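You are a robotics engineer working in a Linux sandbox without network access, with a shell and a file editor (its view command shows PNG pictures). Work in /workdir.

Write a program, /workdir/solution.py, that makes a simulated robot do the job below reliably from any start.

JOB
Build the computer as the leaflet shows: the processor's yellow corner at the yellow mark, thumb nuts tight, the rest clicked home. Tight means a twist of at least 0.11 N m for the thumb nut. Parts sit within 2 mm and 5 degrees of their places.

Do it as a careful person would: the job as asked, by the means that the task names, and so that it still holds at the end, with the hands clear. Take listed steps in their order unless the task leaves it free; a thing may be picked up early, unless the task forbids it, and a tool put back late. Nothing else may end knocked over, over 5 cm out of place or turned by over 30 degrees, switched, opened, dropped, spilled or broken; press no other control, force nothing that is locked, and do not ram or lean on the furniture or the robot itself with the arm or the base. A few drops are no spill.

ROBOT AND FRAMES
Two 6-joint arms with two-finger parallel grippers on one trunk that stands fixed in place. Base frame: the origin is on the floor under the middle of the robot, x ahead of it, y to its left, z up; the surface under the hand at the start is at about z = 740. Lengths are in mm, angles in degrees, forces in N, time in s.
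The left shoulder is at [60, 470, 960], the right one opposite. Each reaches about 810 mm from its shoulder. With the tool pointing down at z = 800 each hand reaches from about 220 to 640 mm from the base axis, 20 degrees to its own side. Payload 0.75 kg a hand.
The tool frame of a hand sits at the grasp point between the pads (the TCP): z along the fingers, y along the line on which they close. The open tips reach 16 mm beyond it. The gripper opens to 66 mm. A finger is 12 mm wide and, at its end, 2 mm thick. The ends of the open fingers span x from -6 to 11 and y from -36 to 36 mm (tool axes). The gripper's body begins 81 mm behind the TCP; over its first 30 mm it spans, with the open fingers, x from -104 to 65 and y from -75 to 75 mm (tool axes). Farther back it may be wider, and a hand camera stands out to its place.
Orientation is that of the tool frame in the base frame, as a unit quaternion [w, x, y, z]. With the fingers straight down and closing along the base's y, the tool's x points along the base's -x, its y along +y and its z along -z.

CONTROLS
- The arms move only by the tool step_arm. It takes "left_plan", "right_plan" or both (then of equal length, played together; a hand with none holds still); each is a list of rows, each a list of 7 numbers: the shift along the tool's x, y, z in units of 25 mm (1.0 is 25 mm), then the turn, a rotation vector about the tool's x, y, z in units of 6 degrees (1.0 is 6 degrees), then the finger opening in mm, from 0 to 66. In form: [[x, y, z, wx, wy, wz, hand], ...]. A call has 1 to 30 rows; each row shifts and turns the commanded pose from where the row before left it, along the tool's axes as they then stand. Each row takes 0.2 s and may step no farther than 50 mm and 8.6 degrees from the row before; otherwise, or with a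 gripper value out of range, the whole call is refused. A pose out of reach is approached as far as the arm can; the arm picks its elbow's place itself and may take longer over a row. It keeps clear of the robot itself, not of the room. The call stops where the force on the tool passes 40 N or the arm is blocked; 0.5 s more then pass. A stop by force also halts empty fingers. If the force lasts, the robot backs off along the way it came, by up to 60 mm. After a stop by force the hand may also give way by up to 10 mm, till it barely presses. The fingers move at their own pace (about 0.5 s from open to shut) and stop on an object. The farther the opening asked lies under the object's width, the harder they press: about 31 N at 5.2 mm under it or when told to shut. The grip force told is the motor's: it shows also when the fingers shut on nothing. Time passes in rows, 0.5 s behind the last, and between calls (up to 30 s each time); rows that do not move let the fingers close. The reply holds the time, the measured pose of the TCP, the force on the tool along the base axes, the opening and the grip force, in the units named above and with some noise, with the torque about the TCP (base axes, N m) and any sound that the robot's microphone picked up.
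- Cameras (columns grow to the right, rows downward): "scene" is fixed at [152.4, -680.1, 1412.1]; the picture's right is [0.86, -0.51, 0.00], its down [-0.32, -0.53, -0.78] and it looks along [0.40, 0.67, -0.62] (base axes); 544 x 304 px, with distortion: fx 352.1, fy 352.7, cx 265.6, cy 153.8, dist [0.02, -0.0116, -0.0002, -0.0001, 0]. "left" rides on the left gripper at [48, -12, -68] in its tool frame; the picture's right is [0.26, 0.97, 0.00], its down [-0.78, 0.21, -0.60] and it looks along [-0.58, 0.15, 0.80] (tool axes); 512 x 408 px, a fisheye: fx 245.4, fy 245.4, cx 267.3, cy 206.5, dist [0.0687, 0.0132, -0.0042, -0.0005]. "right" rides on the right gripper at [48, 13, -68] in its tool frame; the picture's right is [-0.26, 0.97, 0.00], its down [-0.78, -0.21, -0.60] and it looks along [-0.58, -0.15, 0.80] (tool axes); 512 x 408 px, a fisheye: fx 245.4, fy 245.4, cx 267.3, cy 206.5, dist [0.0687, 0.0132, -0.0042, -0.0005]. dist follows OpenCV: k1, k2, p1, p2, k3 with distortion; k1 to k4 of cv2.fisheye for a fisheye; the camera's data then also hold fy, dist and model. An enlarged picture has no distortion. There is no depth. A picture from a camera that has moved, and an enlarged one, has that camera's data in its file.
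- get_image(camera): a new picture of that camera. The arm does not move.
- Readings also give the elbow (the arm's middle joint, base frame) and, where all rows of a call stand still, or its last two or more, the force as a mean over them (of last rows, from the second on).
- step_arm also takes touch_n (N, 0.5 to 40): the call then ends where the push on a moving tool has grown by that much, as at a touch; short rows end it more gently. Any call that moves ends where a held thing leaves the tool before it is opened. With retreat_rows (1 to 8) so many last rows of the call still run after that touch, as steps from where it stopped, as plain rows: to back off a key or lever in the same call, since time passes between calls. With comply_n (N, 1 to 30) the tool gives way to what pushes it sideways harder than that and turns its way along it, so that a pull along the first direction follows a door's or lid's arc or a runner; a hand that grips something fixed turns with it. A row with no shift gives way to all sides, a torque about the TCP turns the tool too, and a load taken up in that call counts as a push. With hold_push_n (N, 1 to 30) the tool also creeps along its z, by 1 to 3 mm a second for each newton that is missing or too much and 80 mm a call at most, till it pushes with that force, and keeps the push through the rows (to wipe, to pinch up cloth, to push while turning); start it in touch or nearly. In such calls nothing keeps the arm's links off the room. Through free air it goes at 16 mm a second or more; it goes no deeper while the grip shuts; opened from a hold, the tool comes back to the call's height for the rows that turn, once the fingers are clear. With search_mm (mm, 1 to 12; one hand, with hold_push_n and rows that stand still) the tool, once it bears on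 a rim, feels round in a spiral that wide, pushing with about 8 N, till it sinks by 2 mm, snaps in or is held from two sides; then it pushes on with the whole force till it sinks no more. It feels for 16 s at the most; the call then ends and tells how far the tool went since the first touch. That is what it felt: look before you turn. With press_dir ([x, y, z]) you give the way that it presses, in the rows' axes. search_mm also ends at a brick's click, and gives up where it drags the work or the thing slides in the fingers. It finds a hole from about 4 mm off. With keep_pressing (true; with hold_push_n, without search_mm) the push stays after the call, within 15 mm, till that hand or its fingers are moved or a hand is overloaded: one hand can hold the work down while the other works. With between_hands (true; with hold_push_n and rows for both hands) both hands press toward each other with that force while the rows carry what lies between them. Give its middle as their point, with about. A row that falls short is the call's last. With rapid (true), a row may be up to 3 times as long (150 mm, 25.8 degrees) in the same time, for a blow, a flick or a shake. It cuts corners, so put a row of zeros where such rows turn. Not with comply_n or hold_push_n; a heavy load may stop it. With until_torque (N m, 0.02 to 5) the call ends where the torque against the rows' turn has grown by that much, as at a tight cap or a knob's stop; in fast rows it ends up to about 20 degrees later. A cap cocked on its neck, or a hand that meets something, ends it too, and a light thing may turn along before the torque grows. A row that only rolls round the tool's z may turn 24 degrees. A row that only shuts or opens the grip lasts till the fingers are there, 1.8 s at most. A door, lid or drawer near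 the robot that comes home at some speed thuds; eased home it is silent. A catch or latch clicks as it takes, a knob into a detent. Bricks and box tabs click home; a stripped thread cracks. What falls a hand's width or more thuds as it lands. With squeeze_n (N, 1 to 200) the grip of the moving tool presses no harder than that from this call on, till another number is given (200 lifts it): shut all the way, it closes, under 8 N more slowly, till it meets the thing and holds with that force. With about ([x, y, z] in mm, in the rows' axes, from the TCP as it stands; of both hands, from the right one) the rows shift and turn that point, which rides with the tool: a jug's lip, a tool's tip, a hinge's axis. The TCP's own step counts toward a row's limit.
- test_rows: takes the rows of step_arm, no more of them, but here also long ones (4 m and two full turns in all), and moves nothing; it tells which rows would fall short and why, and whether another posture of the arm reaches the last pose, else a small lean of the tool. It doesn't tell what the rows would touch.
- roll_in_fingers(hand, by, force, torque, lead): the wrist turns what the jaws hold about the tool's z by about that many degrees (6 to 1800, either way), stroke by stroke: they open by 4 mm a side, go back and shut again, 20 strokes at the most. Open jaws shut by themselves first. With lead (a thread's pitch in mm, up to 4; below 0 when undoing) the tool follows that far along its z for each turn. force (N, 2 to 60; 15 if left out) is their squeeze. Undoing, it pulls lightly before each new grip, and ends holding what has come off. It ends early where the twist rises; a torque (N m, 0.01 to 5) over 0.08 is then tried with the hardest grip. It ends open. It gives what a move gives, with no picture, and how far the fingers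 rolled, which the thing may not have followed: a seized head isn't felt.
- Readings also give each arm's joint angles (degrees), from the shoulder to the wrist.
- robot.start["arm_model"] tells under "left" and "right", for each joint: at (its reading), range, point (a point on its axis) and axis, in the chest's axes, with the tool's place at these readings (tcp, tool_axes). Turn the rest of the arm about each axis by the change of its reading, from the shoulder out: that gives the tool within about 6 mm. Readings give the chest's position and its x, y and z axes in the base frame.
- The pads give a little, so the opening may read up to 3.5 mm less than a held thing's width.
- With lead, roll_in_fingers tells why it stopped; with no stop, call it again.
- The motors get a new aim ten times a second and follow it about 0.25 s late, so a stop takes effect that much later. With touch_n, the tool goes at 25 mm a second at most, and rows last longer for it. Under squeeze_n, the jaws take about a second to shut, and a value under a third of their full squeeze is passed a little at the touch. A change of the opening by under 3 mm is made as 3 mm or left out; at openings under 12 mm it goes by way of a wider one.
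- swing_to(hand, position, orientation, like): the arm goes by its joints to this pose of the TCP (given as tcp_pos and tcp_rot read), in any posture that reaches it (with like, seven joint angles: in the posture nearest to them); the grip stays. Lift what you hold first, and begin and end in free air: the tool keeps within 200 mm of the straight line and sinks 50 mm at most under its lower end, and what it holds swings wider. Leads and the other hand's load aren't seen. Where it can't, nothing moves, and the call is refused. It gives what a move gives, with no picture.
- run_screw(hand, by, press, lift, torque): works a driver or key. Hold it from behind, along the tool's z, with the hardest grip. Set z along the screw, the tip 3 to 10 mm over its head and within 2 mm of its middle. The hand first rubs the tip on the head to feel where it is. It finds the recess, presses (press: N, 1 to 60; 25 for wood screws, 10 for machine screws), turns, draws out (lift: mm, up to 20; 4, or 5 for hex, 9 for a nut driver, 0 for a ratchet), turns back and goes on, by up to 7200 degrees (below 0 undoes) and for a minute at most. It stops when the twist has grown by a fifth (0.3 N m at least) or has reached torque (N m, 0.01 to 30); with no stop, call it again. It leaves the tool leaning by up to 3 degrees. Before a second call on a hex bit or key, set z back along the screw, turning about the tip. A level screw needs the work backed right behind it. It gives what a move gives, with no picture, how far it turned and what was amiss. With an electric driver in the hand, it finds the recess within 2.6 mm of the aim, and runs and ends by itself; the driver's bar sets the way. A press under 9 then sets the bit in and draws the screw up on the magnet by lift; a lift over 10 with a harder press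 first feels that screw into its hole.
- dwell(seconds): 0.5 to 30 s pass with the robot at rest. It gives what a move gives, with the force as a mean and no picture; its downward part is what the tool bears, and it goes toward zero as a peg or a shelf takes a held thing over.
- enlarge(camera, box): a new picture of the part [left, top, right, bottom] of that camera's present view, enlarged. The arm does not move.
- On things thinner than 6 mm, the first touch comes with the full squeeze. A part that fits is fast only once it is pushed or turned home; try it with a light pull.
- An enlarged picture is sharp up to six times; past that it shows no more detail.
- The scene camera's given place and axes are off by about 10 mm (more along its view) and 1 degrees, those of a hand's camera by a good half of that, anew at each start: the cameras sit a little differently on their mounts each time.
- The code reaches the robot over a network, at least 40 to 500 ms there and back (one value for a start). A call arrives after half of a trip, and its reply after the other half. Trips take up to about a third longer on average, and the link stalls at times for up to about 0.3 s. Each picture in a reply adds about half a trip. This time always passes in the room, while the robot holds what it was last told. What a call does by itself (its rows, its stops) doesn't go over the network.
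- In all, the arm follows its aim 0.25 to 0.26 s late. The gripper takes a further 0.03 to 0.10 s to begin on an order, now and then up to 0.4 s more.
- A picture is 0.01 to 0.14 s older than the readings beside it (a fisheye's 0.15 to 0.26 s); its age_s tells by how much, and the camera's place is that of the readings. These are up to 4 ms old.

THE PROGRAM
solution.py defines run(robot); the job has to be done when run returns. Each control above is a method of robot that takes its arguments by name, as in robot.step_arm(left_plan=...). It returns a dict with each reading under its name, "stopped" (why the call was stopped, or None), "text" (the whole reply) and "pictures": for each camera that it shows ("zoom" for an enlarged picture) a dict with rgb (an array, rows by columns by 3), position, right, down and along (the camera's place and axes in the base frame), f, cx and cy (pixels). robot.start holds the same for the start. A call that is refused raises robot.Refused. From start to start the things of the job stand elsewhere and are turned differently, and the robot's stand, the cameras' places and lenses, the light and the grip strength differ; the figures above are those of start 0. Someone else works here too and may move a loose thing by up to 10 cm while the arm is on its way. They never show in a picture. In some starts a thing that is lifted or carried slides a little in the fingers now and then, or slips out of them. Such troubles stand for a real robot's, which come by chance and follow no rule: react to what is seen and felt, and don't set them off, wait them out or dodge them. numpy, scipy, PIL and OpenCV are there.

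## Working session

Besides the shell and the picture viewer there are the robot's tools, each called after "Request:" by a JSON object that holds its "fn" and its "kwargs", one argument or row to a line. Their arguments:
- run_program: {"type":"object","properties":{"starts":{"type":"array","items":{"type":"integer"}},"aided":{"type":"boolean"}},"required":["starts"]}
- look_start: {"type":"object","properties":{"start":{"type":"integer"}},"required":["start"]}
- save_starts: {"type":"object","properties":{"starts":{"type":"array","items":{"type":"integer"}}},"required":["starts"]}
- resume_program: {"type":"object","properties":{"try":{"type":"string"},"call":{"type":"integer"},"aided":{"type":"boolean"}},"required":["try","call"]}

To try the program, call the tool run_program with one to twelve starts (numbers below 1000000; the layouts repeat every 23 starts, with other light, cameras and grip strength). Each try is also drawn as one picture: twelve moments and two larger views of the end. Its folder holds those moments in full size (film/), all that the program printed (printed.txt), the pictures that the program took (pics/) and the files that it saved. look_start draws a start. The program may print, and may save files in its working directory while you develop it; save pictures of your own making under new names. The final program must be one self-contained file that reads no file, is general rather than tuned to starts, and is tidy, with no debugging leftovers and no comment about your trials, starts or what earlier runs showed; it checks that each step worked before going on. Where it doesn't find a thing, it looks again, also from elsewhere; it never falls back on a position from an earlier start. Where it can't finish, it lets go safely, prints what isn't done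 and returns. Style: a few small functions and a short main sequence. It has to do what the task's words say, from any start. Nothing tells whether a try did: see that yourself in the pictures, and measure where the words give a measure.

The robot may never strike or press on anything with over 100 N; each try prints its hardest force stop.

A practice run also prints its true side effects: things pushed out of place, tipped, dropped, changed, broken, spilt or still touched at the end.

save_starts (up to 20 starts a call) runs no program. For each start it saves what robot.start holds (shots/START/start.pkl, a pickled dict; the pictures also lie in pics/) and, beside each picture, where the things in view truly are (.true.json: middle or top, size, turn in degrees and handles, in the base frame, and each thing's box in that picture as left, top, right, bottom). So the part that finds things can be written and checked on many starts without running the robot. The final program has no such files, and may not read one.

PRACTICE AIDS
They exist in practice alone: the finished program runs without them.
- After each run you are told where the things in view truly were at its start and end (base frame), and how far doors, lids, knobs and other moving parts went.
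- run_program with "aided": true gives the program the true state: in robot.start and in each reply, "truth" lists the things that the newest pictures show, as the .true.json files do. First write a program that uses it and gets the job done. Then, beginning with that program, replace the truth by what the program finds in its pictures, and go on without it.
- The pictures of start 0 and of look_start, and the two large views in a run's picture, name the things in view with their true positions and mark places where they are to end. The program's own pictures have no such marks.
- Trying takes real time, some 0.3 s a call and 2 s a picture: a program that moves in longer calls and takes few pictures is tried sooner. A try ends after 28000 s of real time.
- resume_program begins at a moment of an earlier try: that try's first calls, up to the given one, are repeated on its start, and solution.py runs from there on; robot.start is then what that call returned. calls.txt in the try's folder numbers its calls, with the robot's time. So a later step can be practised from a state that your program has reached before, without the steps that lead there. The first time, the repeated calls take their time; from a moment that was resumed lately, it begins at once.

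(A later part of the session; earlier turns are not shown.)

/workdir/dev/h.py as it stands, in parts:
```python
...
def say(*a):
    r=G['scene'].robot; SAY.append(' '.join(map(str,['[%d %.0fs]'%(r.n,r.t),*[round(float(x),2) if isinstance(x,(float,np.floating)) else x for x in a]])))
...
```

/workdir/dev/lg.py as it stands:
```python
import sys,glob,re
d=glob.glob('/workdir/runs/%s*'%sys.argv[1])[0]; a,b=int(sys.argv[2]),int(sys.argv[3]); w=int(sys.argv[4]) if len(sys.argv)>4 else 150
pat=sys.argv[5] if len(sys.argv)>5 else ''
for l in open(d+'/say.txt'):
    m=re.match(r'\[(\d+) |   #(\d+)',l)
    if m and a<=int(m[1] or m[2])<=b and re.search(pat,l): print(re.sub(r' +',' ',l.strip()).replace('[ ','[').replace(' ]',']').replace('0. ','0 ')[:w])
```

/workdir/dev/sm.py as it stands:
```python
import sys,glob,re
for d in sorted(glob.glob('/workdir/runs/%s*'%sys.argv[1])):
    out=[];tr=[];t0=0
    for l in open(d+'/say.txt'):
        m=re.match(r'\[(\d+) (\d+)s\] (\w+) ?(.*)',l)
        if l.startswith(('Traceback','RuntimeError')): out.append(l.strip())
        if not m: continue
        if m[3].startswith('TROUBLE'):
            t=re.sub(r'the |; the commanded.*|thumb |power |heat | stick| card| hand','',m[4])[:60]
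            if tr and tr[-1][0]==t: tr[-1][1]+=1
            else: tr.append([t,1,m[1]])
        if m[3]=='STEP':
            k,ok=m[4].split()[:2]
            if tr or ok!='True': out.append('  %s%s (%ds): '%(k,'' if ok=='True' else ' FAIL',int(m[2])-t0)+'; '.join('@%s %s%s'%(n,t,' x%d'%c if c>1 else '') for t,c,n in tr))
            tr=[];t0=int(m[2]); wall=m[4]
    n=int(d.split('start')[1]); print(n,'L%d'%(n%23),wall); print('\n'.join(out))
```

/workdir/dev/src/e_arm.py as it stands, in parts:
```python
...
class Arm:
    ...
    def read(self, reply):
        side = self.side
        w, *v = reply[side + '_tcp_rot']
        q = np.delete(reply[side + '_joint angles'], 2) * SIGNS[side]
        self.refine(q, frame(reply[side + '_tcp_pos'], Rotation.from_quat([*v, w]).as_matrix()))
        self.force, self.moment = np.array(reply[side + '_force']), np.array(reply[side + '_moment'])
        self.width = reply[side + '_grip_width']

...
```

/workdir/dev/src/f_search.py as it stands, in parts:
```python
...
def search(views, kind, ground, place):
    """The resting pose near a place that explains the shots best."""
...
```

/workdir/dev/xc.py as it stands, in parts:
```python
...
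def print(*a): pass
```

Request:
{"fn": "run_program", "kwargs": {
  "starts": [391,395,397,400,402,403,404,406,407,410,412,413]
}}

```text
start 391: the program ran to its end; ended at 3189 s after 1825 calls; force stops 0; side effects: none; picture: runs/052_start391/film.png
truly, at the start (base frame, mm): green motherboard middle [550.0, 270.0, 775.0], turned -90.0 degrees; processor middle [385.0, 190.0, 760.0], turned -90.0 degrees; copper cooler middle [385.0, 310.0, 766.0], turned -90.0 degrees; thumb nut middle [380.0, 115.0, 769.0], turned -90.0 degrees; thumb nut middle [405.0, 44.0, 756.0], turned -73.0 degrees; thumb nut middle [380.0, 11.0, 769.0], turned -90.0 degrees; thumb nut middle [309.0, -42.0, 751.0], turned -121.0 degrees; cooler fan middle [380.0, -110.0, 755.0], turned -90.0 degrees; purple heat sink middle [365.0, -205.0, 755.0], turned -90.0 degrees; memory stick middle [590.0, -215.0, 768.0], turned -90.0 degrees; memory stick middle [590.0, -260.0, 768.0], turned -90.0 degrees; graphics card middle [480.0, -337.0, 787.0], turned -90.0 degrees; sound card middle [445.0, -227.0, 756.0], turned -173.0 degrees; teal drive middle [610.0, -320.0, 798.0], turned -90.0 degrees; teal drive middle [610.0, -380.0, 798.0], turned -90.0 degrees; green power button middle [360.0, -310.0, 761.0], turned -90.0 degrees
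truly, at the end (base frame, mm): green motherboard middle [517.0, 7.0, 781.0], turned -95.0 degrees; copper cooler middle [560.0, 16.0, 793.0], turned -95.0 degrees; thumb nut middle [615.0, 89.0, 789.0], turned -150.0 degrees; thumb nut middle [565.0, 67.0, 804.0], turned 124.0 degrees; thumb nut middle [420.0, -74.0, 789.0], turned -146.0 degrees; thumb nut middle [556.0, -37.0, 804.0], turned 151.0 degrees; cooler fan middle [560.0, 16.0, 814.0], turned -4.0 degrees; purple heat sink middle [504.0, 33.0, 777.0], turned -95.0 degrees; memory stick middle [541.0, -61.0, 788.0], turned -95.0 degrees; memory stick middle [540.0, -83.0, 788.0], turned -95.0 degrees; graphics card middle [467.0, 25.0, 808.0], turned -95.0 degrees; sound card middle [433.0, 55.0, 801.0], turned -95.0 degrees; teal drive middle [556.0, -128.0, 808.0], turned -95.0 degrees; teal drive middle [553.0, -162.0, 808.0], turned -95.0 degrees; green power button middle [430.0, -136.0, 773.0], turned -95.0 degrees
failed steps []

start 395: the program ran to its end; ended at 3582 s after 1694 calls; force stops 0; side effects: none; picture: runs/052_start395/film.png
truly, at the start (base frame, mm): green motherboard middle [550.0, 270.0, 775.0], turned -90.0 degrees; processor middle [385.0, 190.0, 760.0], turned -90.0 degrees; copper cooler middle [352.0, 339.0, 766.0], turned -176.0 degrees; thumb nut middle [380.0, 115.0, 769.0], turned -90.0 degrees; thumb nut middle [386.0, 42.0, 756.0], turned 179.0 degrees; thumb nut middle [380.0, 11.0, 769.0], turned -90.0 degrees; thumb nut middle [380.0, -41.0, 769.0], turned -90.0 degrees; cooler fan middle [380.0, -110.0, 755.0], turned -90.0 degrees; purple heat sink middle [307.0, 76.0, 752.0], turned 81.0 degrees; memory stick middle [590.0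, -215.0, 768.0], turned -90.0 degrees; memory stick middle [590.0, -260.0, 768.0], turned -90.0 degrees; graphics card middle [480.0, -337.0, 787.0], turned -90.0 degrees; sound card middle [415.0, -341.0, 780.0], turned -90.0 degrees; teal drive middle [610.0, -320.0, 798.0], turned -90.0 degrees; teal drive middle [610.0, -380.0, 798.0], turned -90.0 degrees; green power button middle [360.0, -310.0, 761.0], turned -90.0 degrees
truly, at the end (base frame, mm): green motherboard middle [533.0, -13.0, 781.0], turned -89.0 degrees; copper cooler middle [575.0, -1.0, 793.0], turned -89.0 degrees; thumb nut middle [576.0, -53.0, 804.0], turned -171.0 degrees; thumb nut middle [575.0, 51.0, 804.0], turned 14.0 degrees; thumb nut middle [622.0, 78.0, 789.0], turned -139.0 degrees; thumb nut middle [444.0, -104.0, 789.0], turned -152.0 degrees; cooler fan middle [575.0, -1.0, 814.0], turned 1.0 degrees; purple heat sink middle [517.0, 11.0, 777.0], turned 91.0 degrees; memory stick middle [564.0, -79.0, 788.0], turned -90.0 degrees; memory stick middle [564.0, -101.0, 788.0], turned -90.0 degrees; graphics card middle [481.0, -1.0, 808.0], turned -90.0 degrees; sound card middle [445.0, 26.0, 801.0], turned -90.0 degrees; teal drive middle [585.0, -144.0, 808.0], turned -90.0 degrees; teal drive middle [585.0, -178.0, 808.0], turned -90.0 degrees; green power button middle [460.0, -164.0, 773.0], turned -84.0 degrees
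failed steps []

start 397: the program ran to its end; ended at 3125 s after 1779 calls; force stops 0; side effects: none; picture: runs/052_start397/film.png
truly, at the start (base frame, mm): green motherboard middle [550.0, 270.0, 775.0], turned -90.0 degrees; processor middle [385.0, 190.0, 760.0], turned -90.0 degrees; copper cooler middle [385.0, 310.0, 766.0], turned -90.0 degrees; thumb nut middle [380.0, 115.0, 769.0], turned -90.0 degrees; thumb nut middle [380.0, 63.0, 769.0], turned -90.0 degrees; thumb nut middle [380.0, 11.0, 769.0], turned -90.0 degrees; thumb nut middle [318.0, -50.0, 753.0], turned -169.0 degrees; cooler fan middle [380.0, -110.0, 755.0], turned -90.0 degrees; purple heat sink middle [365.0, -205.0, 755.0], turned -90.0 degrees; memory stick middle [590.0, -215.0, 768.0], turned -90.0 degrees; memory stick middle [590.0, -260.0, 768.0], turned -90.0 degrees; graphics card middle [480.0, -337.0, 787.0], turned -90.0 degrees; sound card middle [415.0, -341.0, 780.0], turned -90.0 degrees; teal drive middle [610.0, -320.0, 798.0], turned -90.0 degrees; teal drive middle [610.0, -380.0, 798.0], turned -90.0 degrees; green power button middle [360.0, -310.0, 761.0], turned -90.0 degrees
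truly, at the end (base frame, mm): green motherboard middle [530.0, -13.0, 781.0], turned -89.0 degrees; copper cooler middle [573.0, -1.0, 793.0], turned -89.0 degrees; thumb nut middle [619.0, 77.0, 789.0], turned -142.0 degrees; thumb nut middle [573.0, -53.0, 804.0], turned 132.0 degrees; thumb nut middle [442.0, -105.0, 789.0], turned -180.0 degrees; thumb nut middle [571.0, 51.0, 804.0], turned 45.0 degrees; cooler fan middle [573.0, -1.0, 814.0], turned -89.0 degrees; purple heat sink middle [514.0, 11.0, 777.0], turned -89.0 degrees; memory stick middle [561.0, -79.0, 788.0], turned -89.0 degrees; memory stick middle [561.0, -101.0, 788.0], turned -89.0 degrees; graphics card middle [478.0, -1.0, 808.0], turned -89.0 degrees; sound card middle [442.0, 26.0, 801.0], turned -89.0 degrees; teal drive middle [582.0, -145.0, 808.0], turned -89.0 degrees; teal drive middle [583.0, -179.0, 808.0], turned -90.0 degrees; green power button middle [458.0, -165.0, 773.0], turned -89.0 degrees
failed steps []

start 400: the program ran to its end; ended at 3754 s after 2117 calls; force stops 0; side effects: none; picture: runs/052_start400/film.png
truly, at the start (base frame, mm): green motherboard middle [600.0, 270.0, 775.0], turned -90.0 degrees; processor middle [435.0, 190.0, 760.0], turned -90.0 degrees; copper cooler middle [435.0, 310.0, 766.0], turned -90.0 degrees; thumb nut middle [362.0, 136.0, 752.0], turned 162.0 degrees; thumb nut middle [358.0, 85.0, 752.0], turned 179.0 degrees; thumb nut middle [354.0, 19.0, 752.0], turned -169.0 degrees; thumb nut middle [364.0, -127.0, 751.0], turned -113.0 degrees; cooler fan middle [430.0, -110.0, 755.0], turned -90.0 degrees; purple heat sink middle [415.0, -205.0, 755.0], turned -90.0 degrees; memory stick middle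 [640.0, -215.0, 768.0], turned -90.0 degrees; memory stick middle [640.0, -260.0, 768.0], turned -90.0 degrees; graphics card middle [530.0, -338.0, 787.0], turned -90.0 degrees; sound card middle [465.0, -341.0, 780.0], turned -90.0 degrees; teal drive middle [660.0, -320.0, 798.0], turned -90.0 degrees; teal drive middle [660.0, -380.0, 798.0], turned -90.0 degrees; green power button middle [410.0, -310.0, 761.0], turned -90.0 degrees
truly, at the end (base frame, mm): green motherboard middle [564.0, -4.0, 781.0], turned -89.0 degrees; copper cooler middle [606.0, 10.0, 793.0], turned -88.0 degrees; thumb nut middle [652.0, 87.0, 789.0], turned 66.0 degrees; thumb nut middle [605.0, 61.0, 804.0], turned 126.0 degrees; thumb nut middle [607.0, -43.0, 804.0], turned 113.0 degrees; thumb nut middle [476.0, -96.0, 789.0], turned 114.0 degrees; cooler fan middle [606.0, 10.0, 814.0], turned 2.0 degrees; purple heat sink middle [547.0, 21.0, 777.0], turned 91.0 degrees; memory stick middle [595.0, -69.0, 788.0], turned -89.0 degrees; memory stick middle [596.0, -91.0, 788.0], turned -89.0 degrees; graphics card middle [512.0, 8.0, 808.0], turned -89.0 degrees; sound card middle [475.0, 35.0, 801.0], turned -89.0 degrees; teal drive middle [617.0, -135.0, 808.0], turned -89.0 degrees; teal drive middle [618.0, -169.0, 808.0], turned -89.0 degrees; green power button middle [493.0, -156.0, 773.0], turned -90.0 degrees
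failed steps []

start 402: the program ran to its end; ended at 3737 s after 1883 calls; force stops 0; side effects: none; picture: runs/052_start402/film.png
truly, at the start (base frame, mm): green motherboard middle [550.0, 270.0, 775.0], turned -90.0 degrees; processor middle [385.0, 190.0, 760.0], turned -90.0 degrees; copper cooler middle [385.0, 310.0, 766.0], turned -90.0 degrees; thumb nut middle [380.0, 115.0, 769.0], turned -90.0 degrees; thumb nut middle [301.0, 77.0, 748.0], turned -166.0 degrees; thumb nut middle [306.0, 33.0, 748.0], turned 157.0 degrees; thumb nut middle [294.0, -58.0, 748.0], turned -34.0 degrees; cooler fan middle [380.0, -110.0, 755.0], turned -90.0 degrees; purple heat sink middle [365.0, -205.0, 755.0], turned -90.0 degrees; memory stick middle [590.0, -215.0, 768.0], turned -90.0 degrees; memory stick middle [590.0, -260.0, 768.0], turned -90.0 degrees; graphics card middle [480.0, -338.0, 787.0], turned -90.0 degrees; sound card middle [415.0, -341.0, 780.0], turned -90.0 degrees; teal drive middle [610.0, -320.0, 798.0], turned -90.0 degrees; teal drive middle [610.0, -380.0, 798.0], turned -90.0 degrees; green power button middle [360.0, -310.0, 761.0], turned -90.0 degrees
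truly, at the end (base frame, mm): green motherboard middle [521.0, 47.0, 781.0], turned -89.0 degrees; copper cooler middle [564.0, 60.0, 793.0], turned -89.0 degrees; thumb nut middle [432.0, -44.0, 789.0], turned -144.0 degrees; thumb nut middle [609.0, 140.0, 789.0], turned 111.0 degrees; thumb nut middle [562.0, 112.0, 804.0], turned 45.0 degrees; thumb nut middle [564.0, 8.0, 804.0], turned 115.0 degrees; cooler fan middle [564.0, 60.0, 814.0], turned 0.0 degrees; purple heat sink middle [505.0, 72.0, 777.0], turned -89.0 degrees; memory stick middle [552.0, -18.0, 788.0], turned -89.0 degrees; memory stick middle [553.0, -40.0, 788.0], turned -89.0 degrees; graphics card middle [469.0, 60.0, 808.0], turned -89.0 degrees; sound card middle [432.0, 87.0, 801.0], turned -89.0 degrees; teal drive middle [573.0, -83.0, 808.0], turned -89.0 degrees; teal drive middle [574.0, -117.0, 808.0], turned -89.0 degrees; green power button middle [448.0, -103.0, 773.0], turned -90.0 degrees
failed steps []

start 403: the program ran to its end; ended at 3215 s after 1608 calls; force stops 0; side effects: none; picture: runs/052_start403/film.png
truly, at the start (base frame, mm): green motherboard middle [550.0, 270.0, 775.0], turned -90.0 degrees; processor middle [385.0, 190.0, 760.0], turned -90.0 degrees; copper cooler middle [385.0, 310.0, 766.0], turned -90.0 degrees; thumb nut middle [299.0, 166.0, 748.0], turned 158.0 degrees; thumb nut middle [380.0, 63.0, 769.0], turned -90.0 degrees; thumb nut middle [380.0, 11.0, 769.0], turned -90.0 degrees; thumb nut middle [302.0, -85.0, 751.0], turned 161.0 degrees; cooler fan middle [380.0, -110.0, 755.0], turned -90.0 degrees; purple heat sink middle [365.0, -205.0, 755.0], turned -90.0 degrees; memory stick middle [590.0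, -215.0, 768.0], turned -90.0 degrees; memory stick middle [590.0, -260.0, 768.0], turned -90.0 degrees; graphics card middle [480.0, -338.0, 787.0], turned -90.0 degrees; sound card middle [415.0, -341.0, 780.0], turned -90.0 degrees; teal drive middle [610.0, -320.0, 798.0], turned -90.0 degrees; teal drive middle [610.0, -380.0, 798.0], turned -90.0 degrees; green power button middle [360.0, -310.0, 761.0], turned -90.0 degrees
truly, at the end (base frame, mm): green motherboard middle [534.0, -14.0, 781.0], turned -90.0 degrees; copper cooler middle [576.0, -1.0, 793.0], turned -89.0 degrees; thumb nut middle [576.0, -54.0, 804.0], turned 110.0 degrees; thumb nut middle [623.0, 77.0, 789.0], turned -141.0 degrees; thumb nut middle [445.0, -105.0, 789.0], turned -154.0 degrees; thumb nut middle [576.0, 50.0, 804.0], turned 67.0 degrees; cooler fan middle [576.0, -1.0, 814.0], turned 1.0 degrees; purple heat sink middle [518.0, 11.0, 777.0], turned -90.0 degrees; memory stick middle [564.0, -80.0, 788.0], turned -90.0 degrees; memory stick middle [564.0, -102.0, 788.0], turned -90.0 degrees; graphics card middle [482.0, -1.0, 808.0], turned -90.0 degrees; sound card middle [446.0, 26.0, 801.0], turned -90.0 degrees; teal drive middle [585.0, -146.0, 808.0], turned -90.0 degrees; teal drive middle [586.0, -180.0, 808.0], turned -90.0 degrees; green power button middle [461.0, -165.0, 773.0], turned -91.0 degrees
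failed steps []

start 404: the program ran to its end; ended at 3689 s after 1955 calls; force stops 0; side effects: none; picture: runs/052_start404/film.png
truly, at the start (base frame, mm): green motherboard middle [550.0, 270.0, 775.0], turned -90.0 degrees; processor middle [385.0, 190.0, 760.0], turned -90.0 degrees; copper cooler middle [385.0, 310.0, 766.0], turned -90.0 degrees; thumb nut middle [380.0, 115.0, 769.0], turned -90.0 degrees; thumb nut middle [409.0, 57.0, 756.0], turned 33.0 degrees; thumb nut middle [336.0, 35.0, 756.0], turned -167.0 degrees; thumb nut middle [304.0, -25.0, 748.0], turned -156.0 degrees; cooler fan middle [380.0, -110.0, 755.0], turned -90.0 degrees; purple heat sink middle [321.0, -383.0, 755.0], turned -51.0 degrees; memory stick middle [590.0, -215.0, 768.0], turned -90.0 degrees; memory stick middle [590.0, -260.0, 768.0], turned -90.0 degrees; graphics card middle [480.0, -337.0, 787.0], turned -90.0 degrees; sound card middle [415.0, -341.0, 780.0], turned -90.0 degrees; teal drive middle [610.0, -320.0, 798.0], turned -90.0 degrees; teal drive middle [610.0, -380.0, 798.0], turned -90.0 degrees; green power button middle [360.0, -310.0, 761.0], turned -90.0 degrees
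truly, at the end (base frame, mm): green motherboard middle [514.0, -3.0, 781.0], turned -84.0 degrees; copper cooler middle [555.0, 14.0, 793.0], turned -83.0 degrees; thumb nut middle [436.0, -102.0, 789.0], turned -140.0 degrees; thumb nut middle [549.0, 65.0, 804.0], turned 57.0 degrees; thumb nut middle [561.0, -38.0, 804.0], turned 78.0 degrees; thumb nut middle [594.0, 97.0, 789.0], turned 120.0 degrees; cooler fan middle [555.0, 14.0, 814.0], turned 7.0 degrees; purple heat sink middle [496.0, 20.0, 777.0], turned -84.0 degrees; memory stick middle [552.0, -65.0, 788.0], turned -84.0 degrees; memory stick middle [554.0, -87.0, 788.0], turned -83.0 degrees; graphics card middle [461.0, 5.0, 808.0], turned -83.0 degrees; sound card middle [422.0, 28.0, 801.0], turned -83.0 degrees; teal drive middle [583.0, -162.0, 808.0], turned -83.0 degrees; teal drive middle [579.0, -128.0, 808.0], turned -84.0 degrees; green power button middle [457.0, -160.0, 773.0], turned -85.0 degrees
failed steps []

start 406: the program ran to its end; ended at 3152 s after 1715 calls; force stops 0; side effects: none; picture: runs/052_start406/film.png
truly, at the start (base frame, mm): green motherboard middle [550.0, 270.0, 775.0], turned -90.0 degrees; processor middle [385.0, 190.0, 760.0], turned -90.0 degrees; copper cooler middle [385.0, 310.0, 766.0], turned -90.0 degrees; thumb nut middle [380.0, 115.0, 769.0], turned -90.0 degrees; thumb nut middle [355.0, 62.0, 756.0], turned 53.0 degrees; thumb nut middle [380.0, 11.0, 769.0], turned -90.0 degrees; thumb nut middle [313.0, -144.0, 752.0], turned 161.0 degrees; cooler fan middle [380.0, -110.0, 755.0], turned -90.0 degrees; purple heat sink middle [365.0, -205.0, 755.0], turned -90.0 degrees; memory stick middle [590.0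, -215.0, 768.0], turned -90.0 degrees; memory stick middle [590.0, -260.0, 768.0], turned -90.0 degrees; graphics card middle [480.0, -337.0, 787.0], turned -90.0 degrees; sound card middle [415.0, -341.0, 780.0], turned -90.0 degrees; teal drive middle [610.0, -320.0, 798.0], turned -90.0 degrees; teal drive middle [610.0, -380.0, 798.0], turned -90.0 degrees; green power button middle [360.0, -310.0, 761.0], turned -90.0 degrees
truly, at the end (base frame, mm): green motherboard middle [542.0, -11.0, 781.0], turned -90.0 degrees; copper cooler middle [584.0, 2.0, 793.0], turned -89.0 degrees; thumb nut middle [583.0, 53.0, 804.0], turned -176.0 degrees; thumb nut middle [632.0, 79.0, 789.0], turned 79.0 degrees; thumb nut middle [453.0, -102.0, 789.0], turned -142.0 degrees; thumb nut middle [584.0, -51.0, 804.0], turned 67.0 degrees; cooler fan middle [584.0, 2.0, 814.0], turned 1.0 degrees; purple heat sink middle [526.0, 14.0, 777.0], turned -90.0 degrees; memory stick middle [572.0, -77.0, 788.0], turned -90.0 degrees; memory stick middle [572.0, -99.0, 788.0], turned -90.0 degrees; graphics card middle [490.0, 2.0, 808.0], turned -90.0 degrees; sound card middle [453.0, 29.0, 801.0], turned -89.0 degrees; teal drive middle [593.0, -143.0, 808.0], turned -90.0 degrees; teal drive middle [594.0, -177.0, 808.0], turned -90.0 degrees; green power button middle [469.0, -162.0, 773.0], turned -89.0 degrees
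failed steps []

start 407: the program ran to its end; ended at 3441 s after 1808 calls; force stops 0; side effects: none; picture: runs/052_start407/film.png
truly, at the start (base frame, mm): green motherboard middle [550.0, 220.0, 775.0], turned -90.0 degrees; processor middle [385.0, 140.0, 760.0], turned -90.0 degrees; copper cooler middle [385.0, 260.0, 766.0], turned -90.0 degrees; thumb nut middle [311.0, 72.0, 753.0], turned -173.0 degrees; thumb nut middle [330.0, 10.0, 756.0], turned -130.0 degrees; thumb nut middle [380.0, -39.0, 769.0], turned -90.0 degrees; thumb nut middle [309.0, -77.0, 752.0], turned -176.0 degrees; cooler fan middle [380.0, -160.0, 755.0], turned -90.0 degrees; purple heat sink middle [331.0, -448.0, 755.0], turned -27.0 degrees; memory stick middle [590.0, -265.0, 768.0], turned -90.0 degrees; memory stick middle [590.0, -310.0, 768.0], turned -90.0 degrees; graphics card middle [480.0, -387.0, 787.0], turned -90.0 degrees; sound card middle [415.0, -391.0, 780.0], turned -90.0 degrees; teal drive middle [610.0, -370.0, 798.0], turned -90.0 degrees; teal drive middle [610.0, -430.0, 798.0], turned -90.0 degrees; green power button middle [360.0, -360.0, 761.0], turned -90.0 degrees
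truly, at the end (base frame, mm): green motherboard middle [529.0, 8.0, 781.0], turned -80.0 degrees; copper cooler middle [567.0, 28.0, 793.0], turned -79.0 degrees; thumb nut middle [693.0, 48.0, 751.0], turned -77.0 degrees; thumb nut middle [577.0, -23.0, 805.0], turned 83.0 degrees; thumb nut middle [456.0, -97.0, 789.0], turned -129.0 degrees; thumb nut middle [558.0, 79.0, 805.0], turned 70.0 degrees; cooler fan middle [567.0, 28.0, 814.0], turned -80.0 degrees; purple heat sink middle [508.0, 30.0, 777.0], turned 100.0 degrees; memory stick middle [570.0, -51.0, 788.0], turned -80.0 degrees; memory stick middle [574.0, -73.0, 788.0], turned -79.0 degrees; graphics card middle [475.0, 12.0, 808.0], turned -80.0 degrees; sound card middle [435.0, 32.0, 801.0], turned -80.0 degrees; teal drive middle [601.0, -113.0, 808.0], turned -80.0 degrees; teal drive middle [607.0, -146.0, 808.0], turned -79.0 degrees; green power button middle [481.0, -153.0, 773.0], turned -79.0 degrees
failed steps [2]

start 410: the program ran to its end; ended at 3740 s after 1815 calls; force stops 0; side effects: none; picture: runs/052_start410/film.png
truly, at the start (base frame, mm): green motherboard middle [600.0, 270.0, 775.0], turned -90.0 degrees; processor middle [435.0, 190.0, 760.0], turned -90.0 degrees; copper cooler middle [435.0, 310.0, 766.0], turned -90.0 degrees; thumb nut middle [430.0, 115.0, 769.0], turned -90.0 degrees; thumb nut middle [430.0, 63.0, 769.0], turned -90.0 degrees; thumb nut middle [430.0, 11.0, 769.0], turned -90.0 degrees; thumb nut middle [343.0, -31.0, 748.0], turned -145.0 degrees; cooler fan middle [430.0, -110.0, 755.0], turned -90.0 degrees; purple heat sink middle [395.0, -388.0, 755.0], turned -115.0 degrees; memory stick middle [640.0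, -215.0, 768.0], turned -90.0 degrees; memory stick middle [640.0, -260.0, 768.0], turned -90.0 degrees; graphics card middle [530.0, -338.0, 787.0], turned -90.0 degrees; sound card middle [465.0, -341.0, 780.0], turned -90.0 degrees; teal drive middle [660.0, -320.0, 798.0], turned -90.0 degrees; teal drive middle [660.0, -380.0, 798.0], turned -90.0 degrees; green power button middle [424.0, -239.0, 761.0], turned 159.0 degrees
truly, at the end (base frame, mm): green motherboard middle [566.0, -2.0, 781.0], turned -89.0 degrees; copper cooler middle [608.0, 11.0, 793.0], turned -89.0 degrees; thumb nut middle [655.0, 89.0, 789.0], turned -136.0 degrees; thumb nut middle [607.0, 62.0, 804.0], turned -164.0 degrees; thumb nut middle [478.0, -94.0, 789.0], turned -147.0 degrees; thumb nut middle [609.0, -42.0, 804.0], turned -37.0 degrees; cooler fan middle [608.0, 11.0, 814.0], turned 1.0 degrees; purple heat sink middle [550.0, 23.0, 777.0], turned 91.0 degrees; memory stick middle [597.0, -68.0, 788.0], turned -89.0 degrees; memory stick middle [597.0, -90.0, 788.0], turned -89.0 degrees; graphics card middle [514.0, 11.0, 808.0], turned -89.0 degrees; sound card middle [477.0, 37.0, 801.0], turned -89.0 degrees; teal drive middle [618.0, -133.0, 808.0], turned -89.0 degrees; teal drive middle [619.0, -167.0, 808.0], turned -89.0 degrees; green power button middle [494.0, -154.0, 773.0], turned -41.0 degrees
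failed steps []

start 412: the program ran to its end; ended at 3464 s after 1805 calls; force stops 0; side effects: none; picture: runs/052_start412/film.png
truly, at the start (base frame, mm): green motherboard middle [550.0, 220.0, 775.0], turned -90.0 degrees; processor middle [385.0, 140.0, 760.0], turned -90.0 degrees; copper cooler middle [385.0, 260.0, 766.0], turned -90.0 degrees; thumb nut middle [380.0, 65.0, 769.0], turned -90.0 degrees; thumb nut middle [383.0, -12.0, 756.0], turned -127.0 degrees; thumb nut middle [305.0, -37.0, 748.0], turned 152.0 degrees; thumb nut middle [311.0, -135.0, 752.0], turned -142.0 degrees; cooler fan middle [380.0, -160.0, 755.0], turned -90.0 degrees; purple heat sink middle [326.0, -274.0, 755.0], turned 176.0 degrees; memory stick middle [590.0, -265.0, 768.0], turned -90.0 degrees; memory stick middle [590.0, -310.0, 768.0], turned -90.0 degrees; graphics card middle [480.0, -388.0, 787.0], turned -90.0 degrees; sound card middle [415.0, -391.0, 780.0], turned -90.0 degrees; teal drive middle [610.0, -370.0, 798.0], turned -90.0 degrees; teal drive middle [610.0, -430.0, 798.0], turned -90.0 degrees; green power button middle [360.0, -360.0, 761.0], turned -90.0 degrees
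truly, at the end (base frame, mm): green motherboard middle [516.0, -56.0, 781.0], turned -78.0 degrees; copper cooler middle [554.0, -35.0, 793.0], turned -78.0 degrees; thumb nut middle [584.0, 51.0, 789.0], turned 128.0 degrees; thumb nut middle [543.0, 16.0, 804.0], turned 108.0 degrees; thumb nut middle [446.0, -163.0, 789.0], turned 157.0 degrees; thumb nut middle [565.0, -86.0, 804.0], turned 106.0 degrees; cooler fan middle [554.0, -35.0, 814.0], turned -78.0 degrees; purple heat sink middle [495.0, -35.0, 777.0], turned -78.0 degrees; memory stick middle [564.0, -135.0, 788.0], turned -78.0 degrees; memory stick middle [559.0, -114.0, 788.0], turned -78.0 degrees; graphics card middle [462.0, -54.0, 808.0], turned -78.0 degrees; sound card middle [421.0, -35.0, 801.0], turned -78.0 degrees; teal drive middle [599.0, -207.0, 808.0], turned -78.0 degrees; teal drive middle [592.0, -174.0, 808.0], turned -78.0 degrees; green power button middle [473.0, -218.0, 773.0], turned -78.0 degrees; computer frame middle [524.0, -95.0, 764.0], turned -78.0 degrees
failed steps []

start 413: the program ran to its end; ended at 5723 s after 3365 calls; force stops 0; side effects: none; picture: runs/052_start413/film.png
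truly, at the start (base frame, mm): green motherboard middle [550.0, 370.0, 775.0], turned -90.0 degrees; processor middle [385.0, 290.0, 760.0], turned -90.0 degrees; copper cooler middle [385.0, 410.0, 766.0], turned -90.0 degrees; thumb nut middle [380.0, 215.0, 769.0], turned -90.0 degrees; thumb nut middle [354.0, 157.0, 756.0], turned 167.0 degrees; thumb nut middle [301.0, 36.0, 751.0], turned -179.0 degrees; thumb nut middle [309.0, -38.0, 752.0], turned -124.0 degrees; cooler fan middle [380.0, -10.0, 755.0], turned -90.0 degrees; purple heat sink middle [300.0, -119.0, 747.0], turned -93.0 degrees; memory stick middle [590.0, -115.0, 768.0], turned -90.0 degrees; memory stick middle [590.0, -160.0, 768.0], turned -90.0 degrees; graphics card middle [480.0, -238.0, 787.0], turned -90.0 degrees; sound card middle [415.0, -241.0, 780.0], turned -90.0 degrees; teal drive middle [610.0, -220.0, 798.0], turned -90.0 degrees; teal drive middle [610.0, -280.0, 798.0], turned -90.0 degrees; green power button middle [388.0, -134.0, 761.0], turned -154.0 degrees
truly, at the end (base frame, mm): green motherboard middle [528.0, 85.0, 781.0], turned -84.0 degrees; copper cooler middle [569.0, 101.0, 793.0], turned -84.0 degrees; thumb nut middle [609.0, 183.0, 789.0], turned -144.0 degrees; thumb nut middle [564.0, 153.0, 804.0], turned 122.0 degrees; thumb nut middle [574.0, 49.0, 804.0], turned 121.0 degrees; thumb nut middle [447.0, -13.0, 789.0], turned 166.0 degrees; cooler fan middle [569.0, 101.0, 814.0], turned -85.0 degrees; purple heat sink middle [510.0, 108.0, 777.0], turned -84.0 degrees; memory stick middle [564.0, 22.0, 788.0], turned -85.0 degrees; memory stick middle [566.0, 0.0, 788.0], turned -84.0 degrees; graphics card middle [484.0, 93.0, 800.0],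 turned 81.0 degrees; sound card middle [436.0, 117.0, 801.0], turned -85.0 degrees; teal drive middle [590.0, -42.0, 808.0], turned -84.0 degrees; teal drive middle [593.0, -75.0, 808.0], turned -85.0 degrees; green power button middle [468.0, -72.0, 773.0], turned 150.0 degrees
failed steps [12]
```

```bash
cd /workdir/dev; python sm.py 052 | cut -c1-220
```

```text
391 L0 15 True wall 3463 cpu 503
  0 (394s): @145 motherboard slipped out of fingers
395 L4 15 True wall 3475 cpu 499
  4 (261s): @497 cooler slipped out of fingers
  12 (147s): @1360 graphics is not where it was
  13 (182s): @1454 button is not where it was
397 L6 15 True wall 3154 cpu 429

400 L9 15 True wall 3947 cpu 607
  9 (613s): @1599 memory does not go into its place
402 L11 15 True wall 3568 cpu 518
  5 (678s): @863 nut is not on its stud
403 L12 15 True wall 3228 cpu 462

404 L13 15 True wall 3660 cpu 502
  2 (602s): @367 something is in way of fingers
406 L15 15 True wall 3335 cpu 477
  0 (306s): @98 motherboard slipped out of fingers
  2 (472s): @377 plate is not where it was
  3 (152s): @565 processor slipped out of fingers
407 L16 15 True wall 3678 cpu 647
  0 (404s): @115 motherboard slipped out of fingers
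  2 FAIL (560s): @465 nut is not on its stud; @490 no can take nut to its place x7
  5 (551s): @800 nut slipped out of fingers
410 L19 15 True wall 3731 cpu 511

412 L21 15 True wall 3575 cpu 527

413 L22 15 True wall 5374 cpu 1137
  3 (162s): @548 processor slipped out of fingers
  9 (474s): @1420 memory does not sit right; @1466 memory does not click
  10 (464s): @1575 memory slipped out of fingers; @1599 no can take memory to its place x3
  12 FAIL (1738s): @1892 graphics slipped out of fingers; @1929 graphics is not where it was; @2280 graphics does not go into its place x3; @2993 graphics is not to be seen in its place; @3079 no can take graphics to its
```

```bash
cd /workdir/dev; python lg.py 052_start407 370 492 210 | grep -v -E "spot|locate| try|travel" | cut -c1-200 | tail -75
```

```text
[373 796s] study 0.83 [-188.82 145.28 4.85] [0.9 0.26 0.34] 15.91
[380 809s] reconsider [0.98 0.96 0.42 0.2 -0.12 -0.46] [0.36 0.36 -0.34 -0.94 0.94 0.03]
[380 809s] reconsider [1. 0.98 0.4] [0.36 0.36 -0.36]
[380 809s] study 0.64 [-189.19 144.45 6.59] [0.9 0.25 0.36] 15.36
[380 809s] INSTALL thumb nut left 0.46 [-8.57 0 43.4 169.14 -0 61.56] 40.0 13.135474454376904
[384 827s] build 0.64 [0.19 -0.71 -1.13 -0 0.09 -0.13] [-8.91 30.19 0 0 0 9.93]
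[387 830s] gape 11.0
[393 845s] pick look 0.63 [-0.06 0.28 -0.69 0.15 -1.04 -0.32]
[397 850s] pick look 0.55 [0.57 -0.04 -0.15 -0.03 0.09 0.09]
[402 856s] at grasp [0.15 -0.13 0.06 0.12 0.04 0.27]
[403 858s] gripped 16.3 [0.21 0.17 0.08 0.07 0.13 0.41] [2. -1.9 0.7]
[413 872s] slide 0.6 206 0.6 [0 0 0 0 0 0.]
[413 872s] sight True [np.True_, np.True_] [2.67 -1.1 29.01 -0.45 -1.25 0.36] [-0.22 0.18 1.96 -0.01 0.77 -0.03]
[415 877s] settled [0.73 0.15 0.49 -0 -0.19 -0.16]
[421 881s] slide 0.7 230 0.7 [0 0 0 0 0 0.]
[421 881s] sight True [np.True_, np.True_] [1. 0.45 9.79 0.17 -0.34 0.09] [-0.1 0.07 1.63 -0.05 0.92 0.01]
[433 894s] peck 0 [1.13 0.41 2.35 0.2 -0.78 0.03] [-3.8 3.2 6.2]
[440 899s] slide 0.71 239 0.71 [0 0 0 0 0 0.]
[440 899s] sight True [np.True_, np.True_] [-0.34 0.64 -0.28 0.07 -0.44 -0.19] [0.17 0.08 1.41 0.12 0.77 0.06]
[449 910s] DONE thumb nut True False [-0.46 0.55 -0.01 0.08 -0.31 -0.]
[449 910s] strokes left 119 45.0 4.7
[457 925s] start [0.82 -1.06 0.83]
[460 938s] [-0.33 -0.21 0.4] [0 0.04 0.02] [-4.1 1.2 -0.4] 16.3
[462 950s] start [0.21 1.02 0.06]
[465 963s] [-0.85 -0.5 -0.38] [-0.02 0 0.07] [-4.5 1.5 1.] 0.0
[465 963s] TROUBLE the thumb nut is not on its stud
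[472 974s] build 0.75 [-0.09 -0.27 0.27 0.04 -0.06 0.06] [-9.03 29.78 0 0 0 9.99]
[474 976s] build 0.75 [-0.15 0.1 0.16 0.02 -0.07 0.01] [-9.19 29.81 0 0 0 10.]
[480 986s] found 0.2 [76.4 -200.08 45.58] [-0.99 -0.06 0.11]
[480 986s] study 0.47 [76.4 -200.08 45.58] [-0.99 -0.06 0.11] -176.67
[485 996s] found 0.2 [176. 120.2 17.91] [-0.01 0.76 0.65]
[485 996s] study 0.72 [179.65 125.05 21.12] [0.19 0.82 0.55] 77.18
[490 1003s] reconsider [0.73 0.25 0.2 -0.16 -0.22 -0.17] [0.6 0.85 -0.85 0.11 -0.11 -0.51]
[490 1003s] reconsider [0.85 0.79 0.44] [0.61 0.61 -0.6]
[490 1003s] study 0.62 [188.02 117.05 10.3] [0.36 0.72 0.59] 63.21
[490 1003s] hand-over plan 20
[490 1003s] TROUBLE no hand can take the thumb nut to its place
```

```bash
cd /workdir/dev; python lg.py 052_start413 1860 2060 210 | grep -v -E "spot|locate| try|travel" | cut -c1-200 | head -70
```

```text
[1866 3645s] DONE sound card True True [0.46 -0.16 -0.25 0.2 -0.38 -0.3]
[1866 3645s] STEP 11 True wall 3774 cpu 639
[1867 3647s] checkpoint s11
[1867 3647s] INSTALL graphics card right 2.0 [0 -39.46 59.33 -97.52 -97.52 -45.48] 50.0 8.253392661668748
[1871 3652s] build 0.72 [-0.79 -0.24 -0.09 -0.04 0.05 -0.02] [-14.45 -38.08 0 0 0 5.61]
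[1874 3654s] gape 11
[1882 3666s] pick look 0.86 [0.04 -1.27 0.17 0.36 -0.41 -0.13]
[1886 3671s] pick look 0.95 [0.05 -0.31 0.15 0.21 -0.07 -0.12]
[1887 3674s] at grasp [-0.6 -0.65 0.41 0.03 0.16 -0.28]
[1888 3675s] gripped 16.6 [-0.03 -0.6 0.45 0.02 0.01 -0.2] [-3.6 -2.3 2.4]
#1892 step_arm: heard: thud | stopped in row 7 (right hand): the held thing left the tool; the commanded pose is now the measured one
[1892 3683s] TROUBLE the graphics card slipped out of the fingers
[1898 3691s] build 0.79 [-1.03 1.81 0.64 0.01 -0.13 -0.09] [-15.6 -36.49 0 0 0 5.52]
[1900 3693s] build 0.77 [0.15 0.67 0.61 0.02 -0.09 -0.07] [-15.55 -36.06 0 0 0 5.46]
[1905 3699s] found 0.34 [-214. -123.94 28.4] [-0.25 0.12 0.96]
[1905 3699s] study 0.2 [-214. -123.94 28.4] [-0.25 0.12 0.96] -25.24
[1910 3708s] reconsider [0.12 -0.02 0.25 0.38 0.07 0.2] [0.96 -0.01 0.01 1. -1. 0.05]
[1910 3708s] reconsider [0.4 0.38 0.05 -0.02 0.04] [1. 1. -1. -1. 1.]
[1910 3708s] study 0.21 [-213.92 -41.26 35.45] [-0.05 -0.01 1.] 113.82
[1915 3726s] found 0.34 [2.14 -246.47 39.67] [0.14 -0.04 0.99]
[1915 3726s] study 0.44 [4.84 -246.76 39.74] [0.01 -0.05 1.] -176.26
[1920 3739s] reconsider [0.95 0.82 0.66 0.9 0.57 0.2] [1. 1. -1. 1. -1. -0.03]
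[1920 3739s] reconsider [0.96 0.94 0.67 0.9 0.58] [1. 1. -1. 1. -1.]
[1920 3739s] study 0.65 [6.54 -247.31 40.03] [-0.01 -0.06 1.] -175.41
[1920 3739s] hand-over plan 2.4
[1920 3739s] HAND OVER right [0 -1.69 64.89 -113.44 113.44 25.15] [0 53.57 60.9 104.09 -104.09 37.89] [-97.94 -82.33 170 -102.4 122.03 22.7]
[1920 3739s] gape 11
[1925 3759s] pick look 0.45 [-5.67 -1.6 -0.05 -0.05 0.48 -0.22]
[1929 3763s] pick look 0.22 [-0.45 -0.03 0.01 0.01 -0.09 0.05]
[1929 3763s] TROUBLE the graphics card is not where it was
[1936 3777s] build 0.77 [-0 0.06 0.52 -0.02 -0.12 0.03] [-15.69 -36.14 0 0 0 5.48]
[1938 3778s] build 0.76 [0.32 0.53 0.59 0.03 -0.13 -0.01] [-15.5 -35.86 0 0 0 5.48]
[1943 3785s] study 0.66 [5.37 -248.02 41.02] [0.02 -0.08 1.] -175.18
[1948 3793s] reconsider [0.8 0.78 0.78 0.44 0.44 -0.05] [1. 1. 1. -1. -1. -0.05]
[1948 3793s] reconsider [0.8 0.78 0.78 0.43 0.45] [1. 1. 1. -1. -1.]
[1948 3793s] study 0.61 [7.24 -249.25 39.95] [-0.03 -0.05 1.] -175.65
[1948 3793s] hand-over plan 1.68
[1948 3793s] HAND OVER right [0 82.12 23.59 100.84 -100.84 41.77] [0 -2.8 63. 127.28 127.28 0.] [-97.97 -82.33 170 -123.86 -103.93 -27.46]
[1948 3793s] gape 11
[1953 3816s] pick look 0.77 [-0.04 1.1 1.27 0.23 0.13 0.12]
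[1957 3820s] pick look 0.8 [0.26 -1.19 0.8 -0.04 -0.01 0.05]
[1959 3824s] at grasp [-0.38 0.56 -0.46 0.18 0.02 -0.13]
[1960 3825s] gripped 16.7 [-0.43 0.45 -0.32 0.15 -0.02 -0.] [-0.1 1.3 0.5]
[1968 3838s] slide 0.8 73 0.8 [0 0 0 0 0 0.]
[1977 3852s] pick look 0.8 [-0.5 1.81 -7.37 1.67 -0.09 -0.29]
[1981 3857s] pick look 0.72 [0.03 -0.57 -3.53 0.58 -0.63 -0.08]
[1983 3861s] at grasp [-0.39 0.83 -0.38 0.34 0.15 -0.07]
[1984 3862s] gripped 16.5 [-0.86 1.3 -1.47 0.28 0.3 -0.11] [1.8 -0.3 -0.7]
[1991 3874s] slide 0.62 196 0.62 [0 0 0 0 0 0.]
[1991 3874s] INSTALL graphics card left 0.07 [1.51 -5.28 61.88 -121.97 -126.19 -5.07] 5.52 15.282257340966865
[1995 3884s] build 0.72 [0.33 -1.42 -0.77 -0.05 0.01 0.3] [-15.47 -37.15 0 0 0 5.77]
[2008 3902s] slide 0.6 427 0.79 [-0.86 8.77 -5.11 6.05 0.92 0.44]
[2008 3902s] sight True [np.True_, np.True_] [-5.15 10.46 16.54 6.3 2.49 2.71] [-0.65 -4.17 5.18 -0.64 -0.06 -0.56]
[2013 3911s] settled [1.91 -0.99 0.8 -0.02 -0.42 -0.19]
[2019 3915s] slide 0.81 521 0.81 [0 0 0 0 0 0.]
[2019 3915s] sight True [np.True_, np.True_] [0.29 0.07 10.82 0.4 -0.35 -0.2] [-0.5 -4.15 4.93 -0.91 0.24 -0.34]
[2026 3924s] peck 0 [1.4 -0.77 3.1 -0.28 -1.13 -0.61] [1.1 -1.6 7.9]
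[2027 3925s] press 8 [-26.64 16.86 25.52] [0.1 0.9 10.7] 16.5 47.37
[2028 3927s] press 14 [-26.69 16.57 25.24] [0.4 -0.7 17.] 16.5 47.39
[2029 3929s] press 20 [-26.71 16.7 25.12] [-0.4 -0.5 21.6] 16.5 47.39
[2030 3930s] press 26 [-26.73 16.67 24.85] [0 -0.4 31.] 16.5 47.37
[2037 3936s] slide 0.78 503 0.78 [0 0 0 0 0 0.]
[2037 3936s] sight True [np.True_, np.True_] [0.1 -0.49 3.53 -0.28 -1.49 -0.66] [-0.49 -4.19 4.42 -0.31 0.64 -0.31]
[2045 3947s] peck 1 [1.58 -1.41 3.99 -0.37 -0.43 0.33] [1.1 -2.3 4.9]
[2046 3948s] press 8 [-26.08 16.43 26.12] [-1.9 1.9 10.4] 16.6 48.82
[2047 3950s] press 14 [-25.95 16.37 25.95] [-1.1 1.2 18.1] 16.5 48.81
[2048 3952s] press 20 [-25.65 16.19 25.73] [1.2 -1.3 24.9] 16.5 48.68
[2049 3953s] press 26 [-25.55 16.47 25.59] [-3.5 0.7 29.4] 16.5 48.67
[2056 3958s] slide 0.79 509 0.79 [0 0 0 0 0 0.]
[2056 3958s] sight True [np.True_, np.True_] [0.53 -1.07 3.56 -0.78 -0.15 0.45] [-0.59 -4.11 4.43 0.53 0.37 -0.55]
```

```bash
cd /workdir/dev; cat > t100.py <<'EOF'
import glob,re,os,collections
tot=collections.Counter(); bad=collections.Counter()
for d in sorted(glob.glob('/workdir/runs/04[2-9]_*')+glob.glob('/workdir/runs/05*')):
    if not os.path.exists(d+'/say.txt'): continue
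    lines=open(d+'/say.txt').read().split('\n')
    for i,l in enumerate(lines):
        m=re.search(r'strokes (\w+) (\d+) ([\d.]+) ([-\d.]+)',l)
        if not m or float(m.group(4))<4: continue
        blk=[]
        for x in lines[i+1:]:
            if 'locate' in x or 'travel' in x: continue
            blk.append(x)
            if 'screwed' in x or 'TROUBLE' in x: break
        key=(m.group(1),int(float(m.group(3))+.5)); tot[key]+=1
        if 'TROUBLE' in blk[-1]:
            bad[key]+=1
            print(d[-12:],l); print('   '+'\n   '.join(b[:150] for b in blk[-7:]), len(blk))
for k in sorted(tot): print(k,tot[k],bad[k])
EOF
python t100.py
```

```text
045_start228 [461 952s] strokes left 126 35.0 4.7
   [476 982s] [ 1.77 -2.34  4.11] [-7.21 -0.11 -8.68] [-0.24 -0.15  0.18] [-2.3 -0.6 -0.4] 16.3
   [484 1001s] [ 1.51 -2.58  5.79] [-4.89  1.75 -6.52] [-0.05 -0.01  0.08] [ 0.  -3.   0.8] 16.3
   [486 1013s] [ 2.36 -0.08  3.55] [-7.99 -1.32 -6.35] [0.   0.11 0.13] [ 2.1 -2.4 -0.5] 16.3
   [488 1026s] [ 1.01  3.6  -5.05] [ -5.58   6.26 -19.14] [-0.05 -0.07  0.07] [-2.7  0.2  9.3] 0.0
   [488 1026s] TROUBLE the thumb nut is not on its stud 5
049_start301 [678 1428s] strokes left 98 45.0 4.7
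   [741 1667s]  start [-1.12  3.64 -4.29]
   [748 1679s] [-1.82  4.68 -8.92] [-0.04  0.04  0.06] [-9.3  6.5  5.5] 16.1
   [749 1685s]  start [-2.36  3.16 -4.69]
   [754 1694s] [-1.36  0.61 -1.61] [ 0.03 -0.11  0.03] [-8.9  4.6  2.1] 16.1
   [755 1699s]  start [-1.89  3.88 -5.29]
   [762 1711s] [ -7.94   2.39 -13.84] [-0.04  0.01  0.04] [-3.5  1.1  5.1] 0.0
   [762 1711s] TROUBLE the thumb nut is not on its stud 43
049_start304 [626 1291s] strokes right 84 65.0 4.7
   [640 1317s]  start [-0.04  2.32  0.84]
      #643 step_arm: stopped in row 24 (right hand): the held thing left the tool; the commanded pose is now the measured one
   [643 1324s] slip [0. 0. 0.] 0.0
   [646 1331s]  start [ 40.7  -36.65   5.49]
   [654 1349s] [ 2.58 -6.82 -1.07] [ 0.02 -0.01  0.04] [-1.6 -2.2  0.1] 0.0
   [654 1349s] TROUBLE the thumb nut is not on its stud 6
049_start304 [677 1391s] strokes right 84 65.0 4.7
      #699 step_arm: stopped in row 21 (right hand): the held thing left the tool; the commanded pose is now the measured one
   [699 1446s] slip [ 0.02  0.02 -0.01] 0.0
   [702 1453s]  start [-0.89 -1.89 -4.52]
   [707 1466s] [-3.99 10.12  1.51] [-0.18  0.15  0.17] [-11.6 -12.    4.9] 12.0
   [709 1478s]  start [ 3.5  -5.81 -3.15]
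   [717 1495s] [-8.92 18.58  3.12] [-0.1   0.09  0.42] [-13.1 -16.3   5.3] 8.8
   [717 1495s] TROUBLE the thumb nut is not on its stud 9
052_start402 [750 1606s] strokes left 98 45.0 4.7
   [840 1909s]  start [-1.88  3.38 -0.75]
   [847 1921s] [-0.25  0.49 -1.58] [ 0.02 -0.08  0.04] [-12.2  11.3   5.1] 16.2
   [848 1926s]  start [-1.4   4.11 -1.3 ]
   [855 1939s] [-0.33  4.74 -0.38] [ 0.07 -0.04  0.05] [-8.9  6.3  3.7] 16.3
   [856 1944s]  start [-2.54  4.75 -0.8 ]
   [863 1957s] [-12.08  -2.16  -2.88] [-0.05  0.    0.08] [-1.7  1.9  1.9] 0.0
   [863 1957s] TROUBLE the thumb nut is not on its stud 51
052_start407 [449 910s] strokes left 119 45.0 4.7
   [457 925s]  start [ 0.82 -1.06  0.83]
   [460 938s] [-0.33 -0.21  0.4 ] [0.   0.04 0.02] [-4.1  1.2 -0.4] 16.3
   [462 950s]  start [0.21 1.02 0.06]
   [465 963s] [-0.85 -0.5  -0.38] [-0.02  0.    0.07] [-4.5  1.5  1. ] 0.0
   [465 963s] TROUBLE the thumb nut is not on its stud 5
('left', 0) 3 0
('left', 15) 2 0
('left', 25) 14 0
('left', 35) 45 1
('left', 45) 55 3
('right', 0) 33 0
('right', 15) 4 0
('right', 25) 6 0
('right', 35) 1 0
('right', 45) 12 0
('right', 65) 2 2
```

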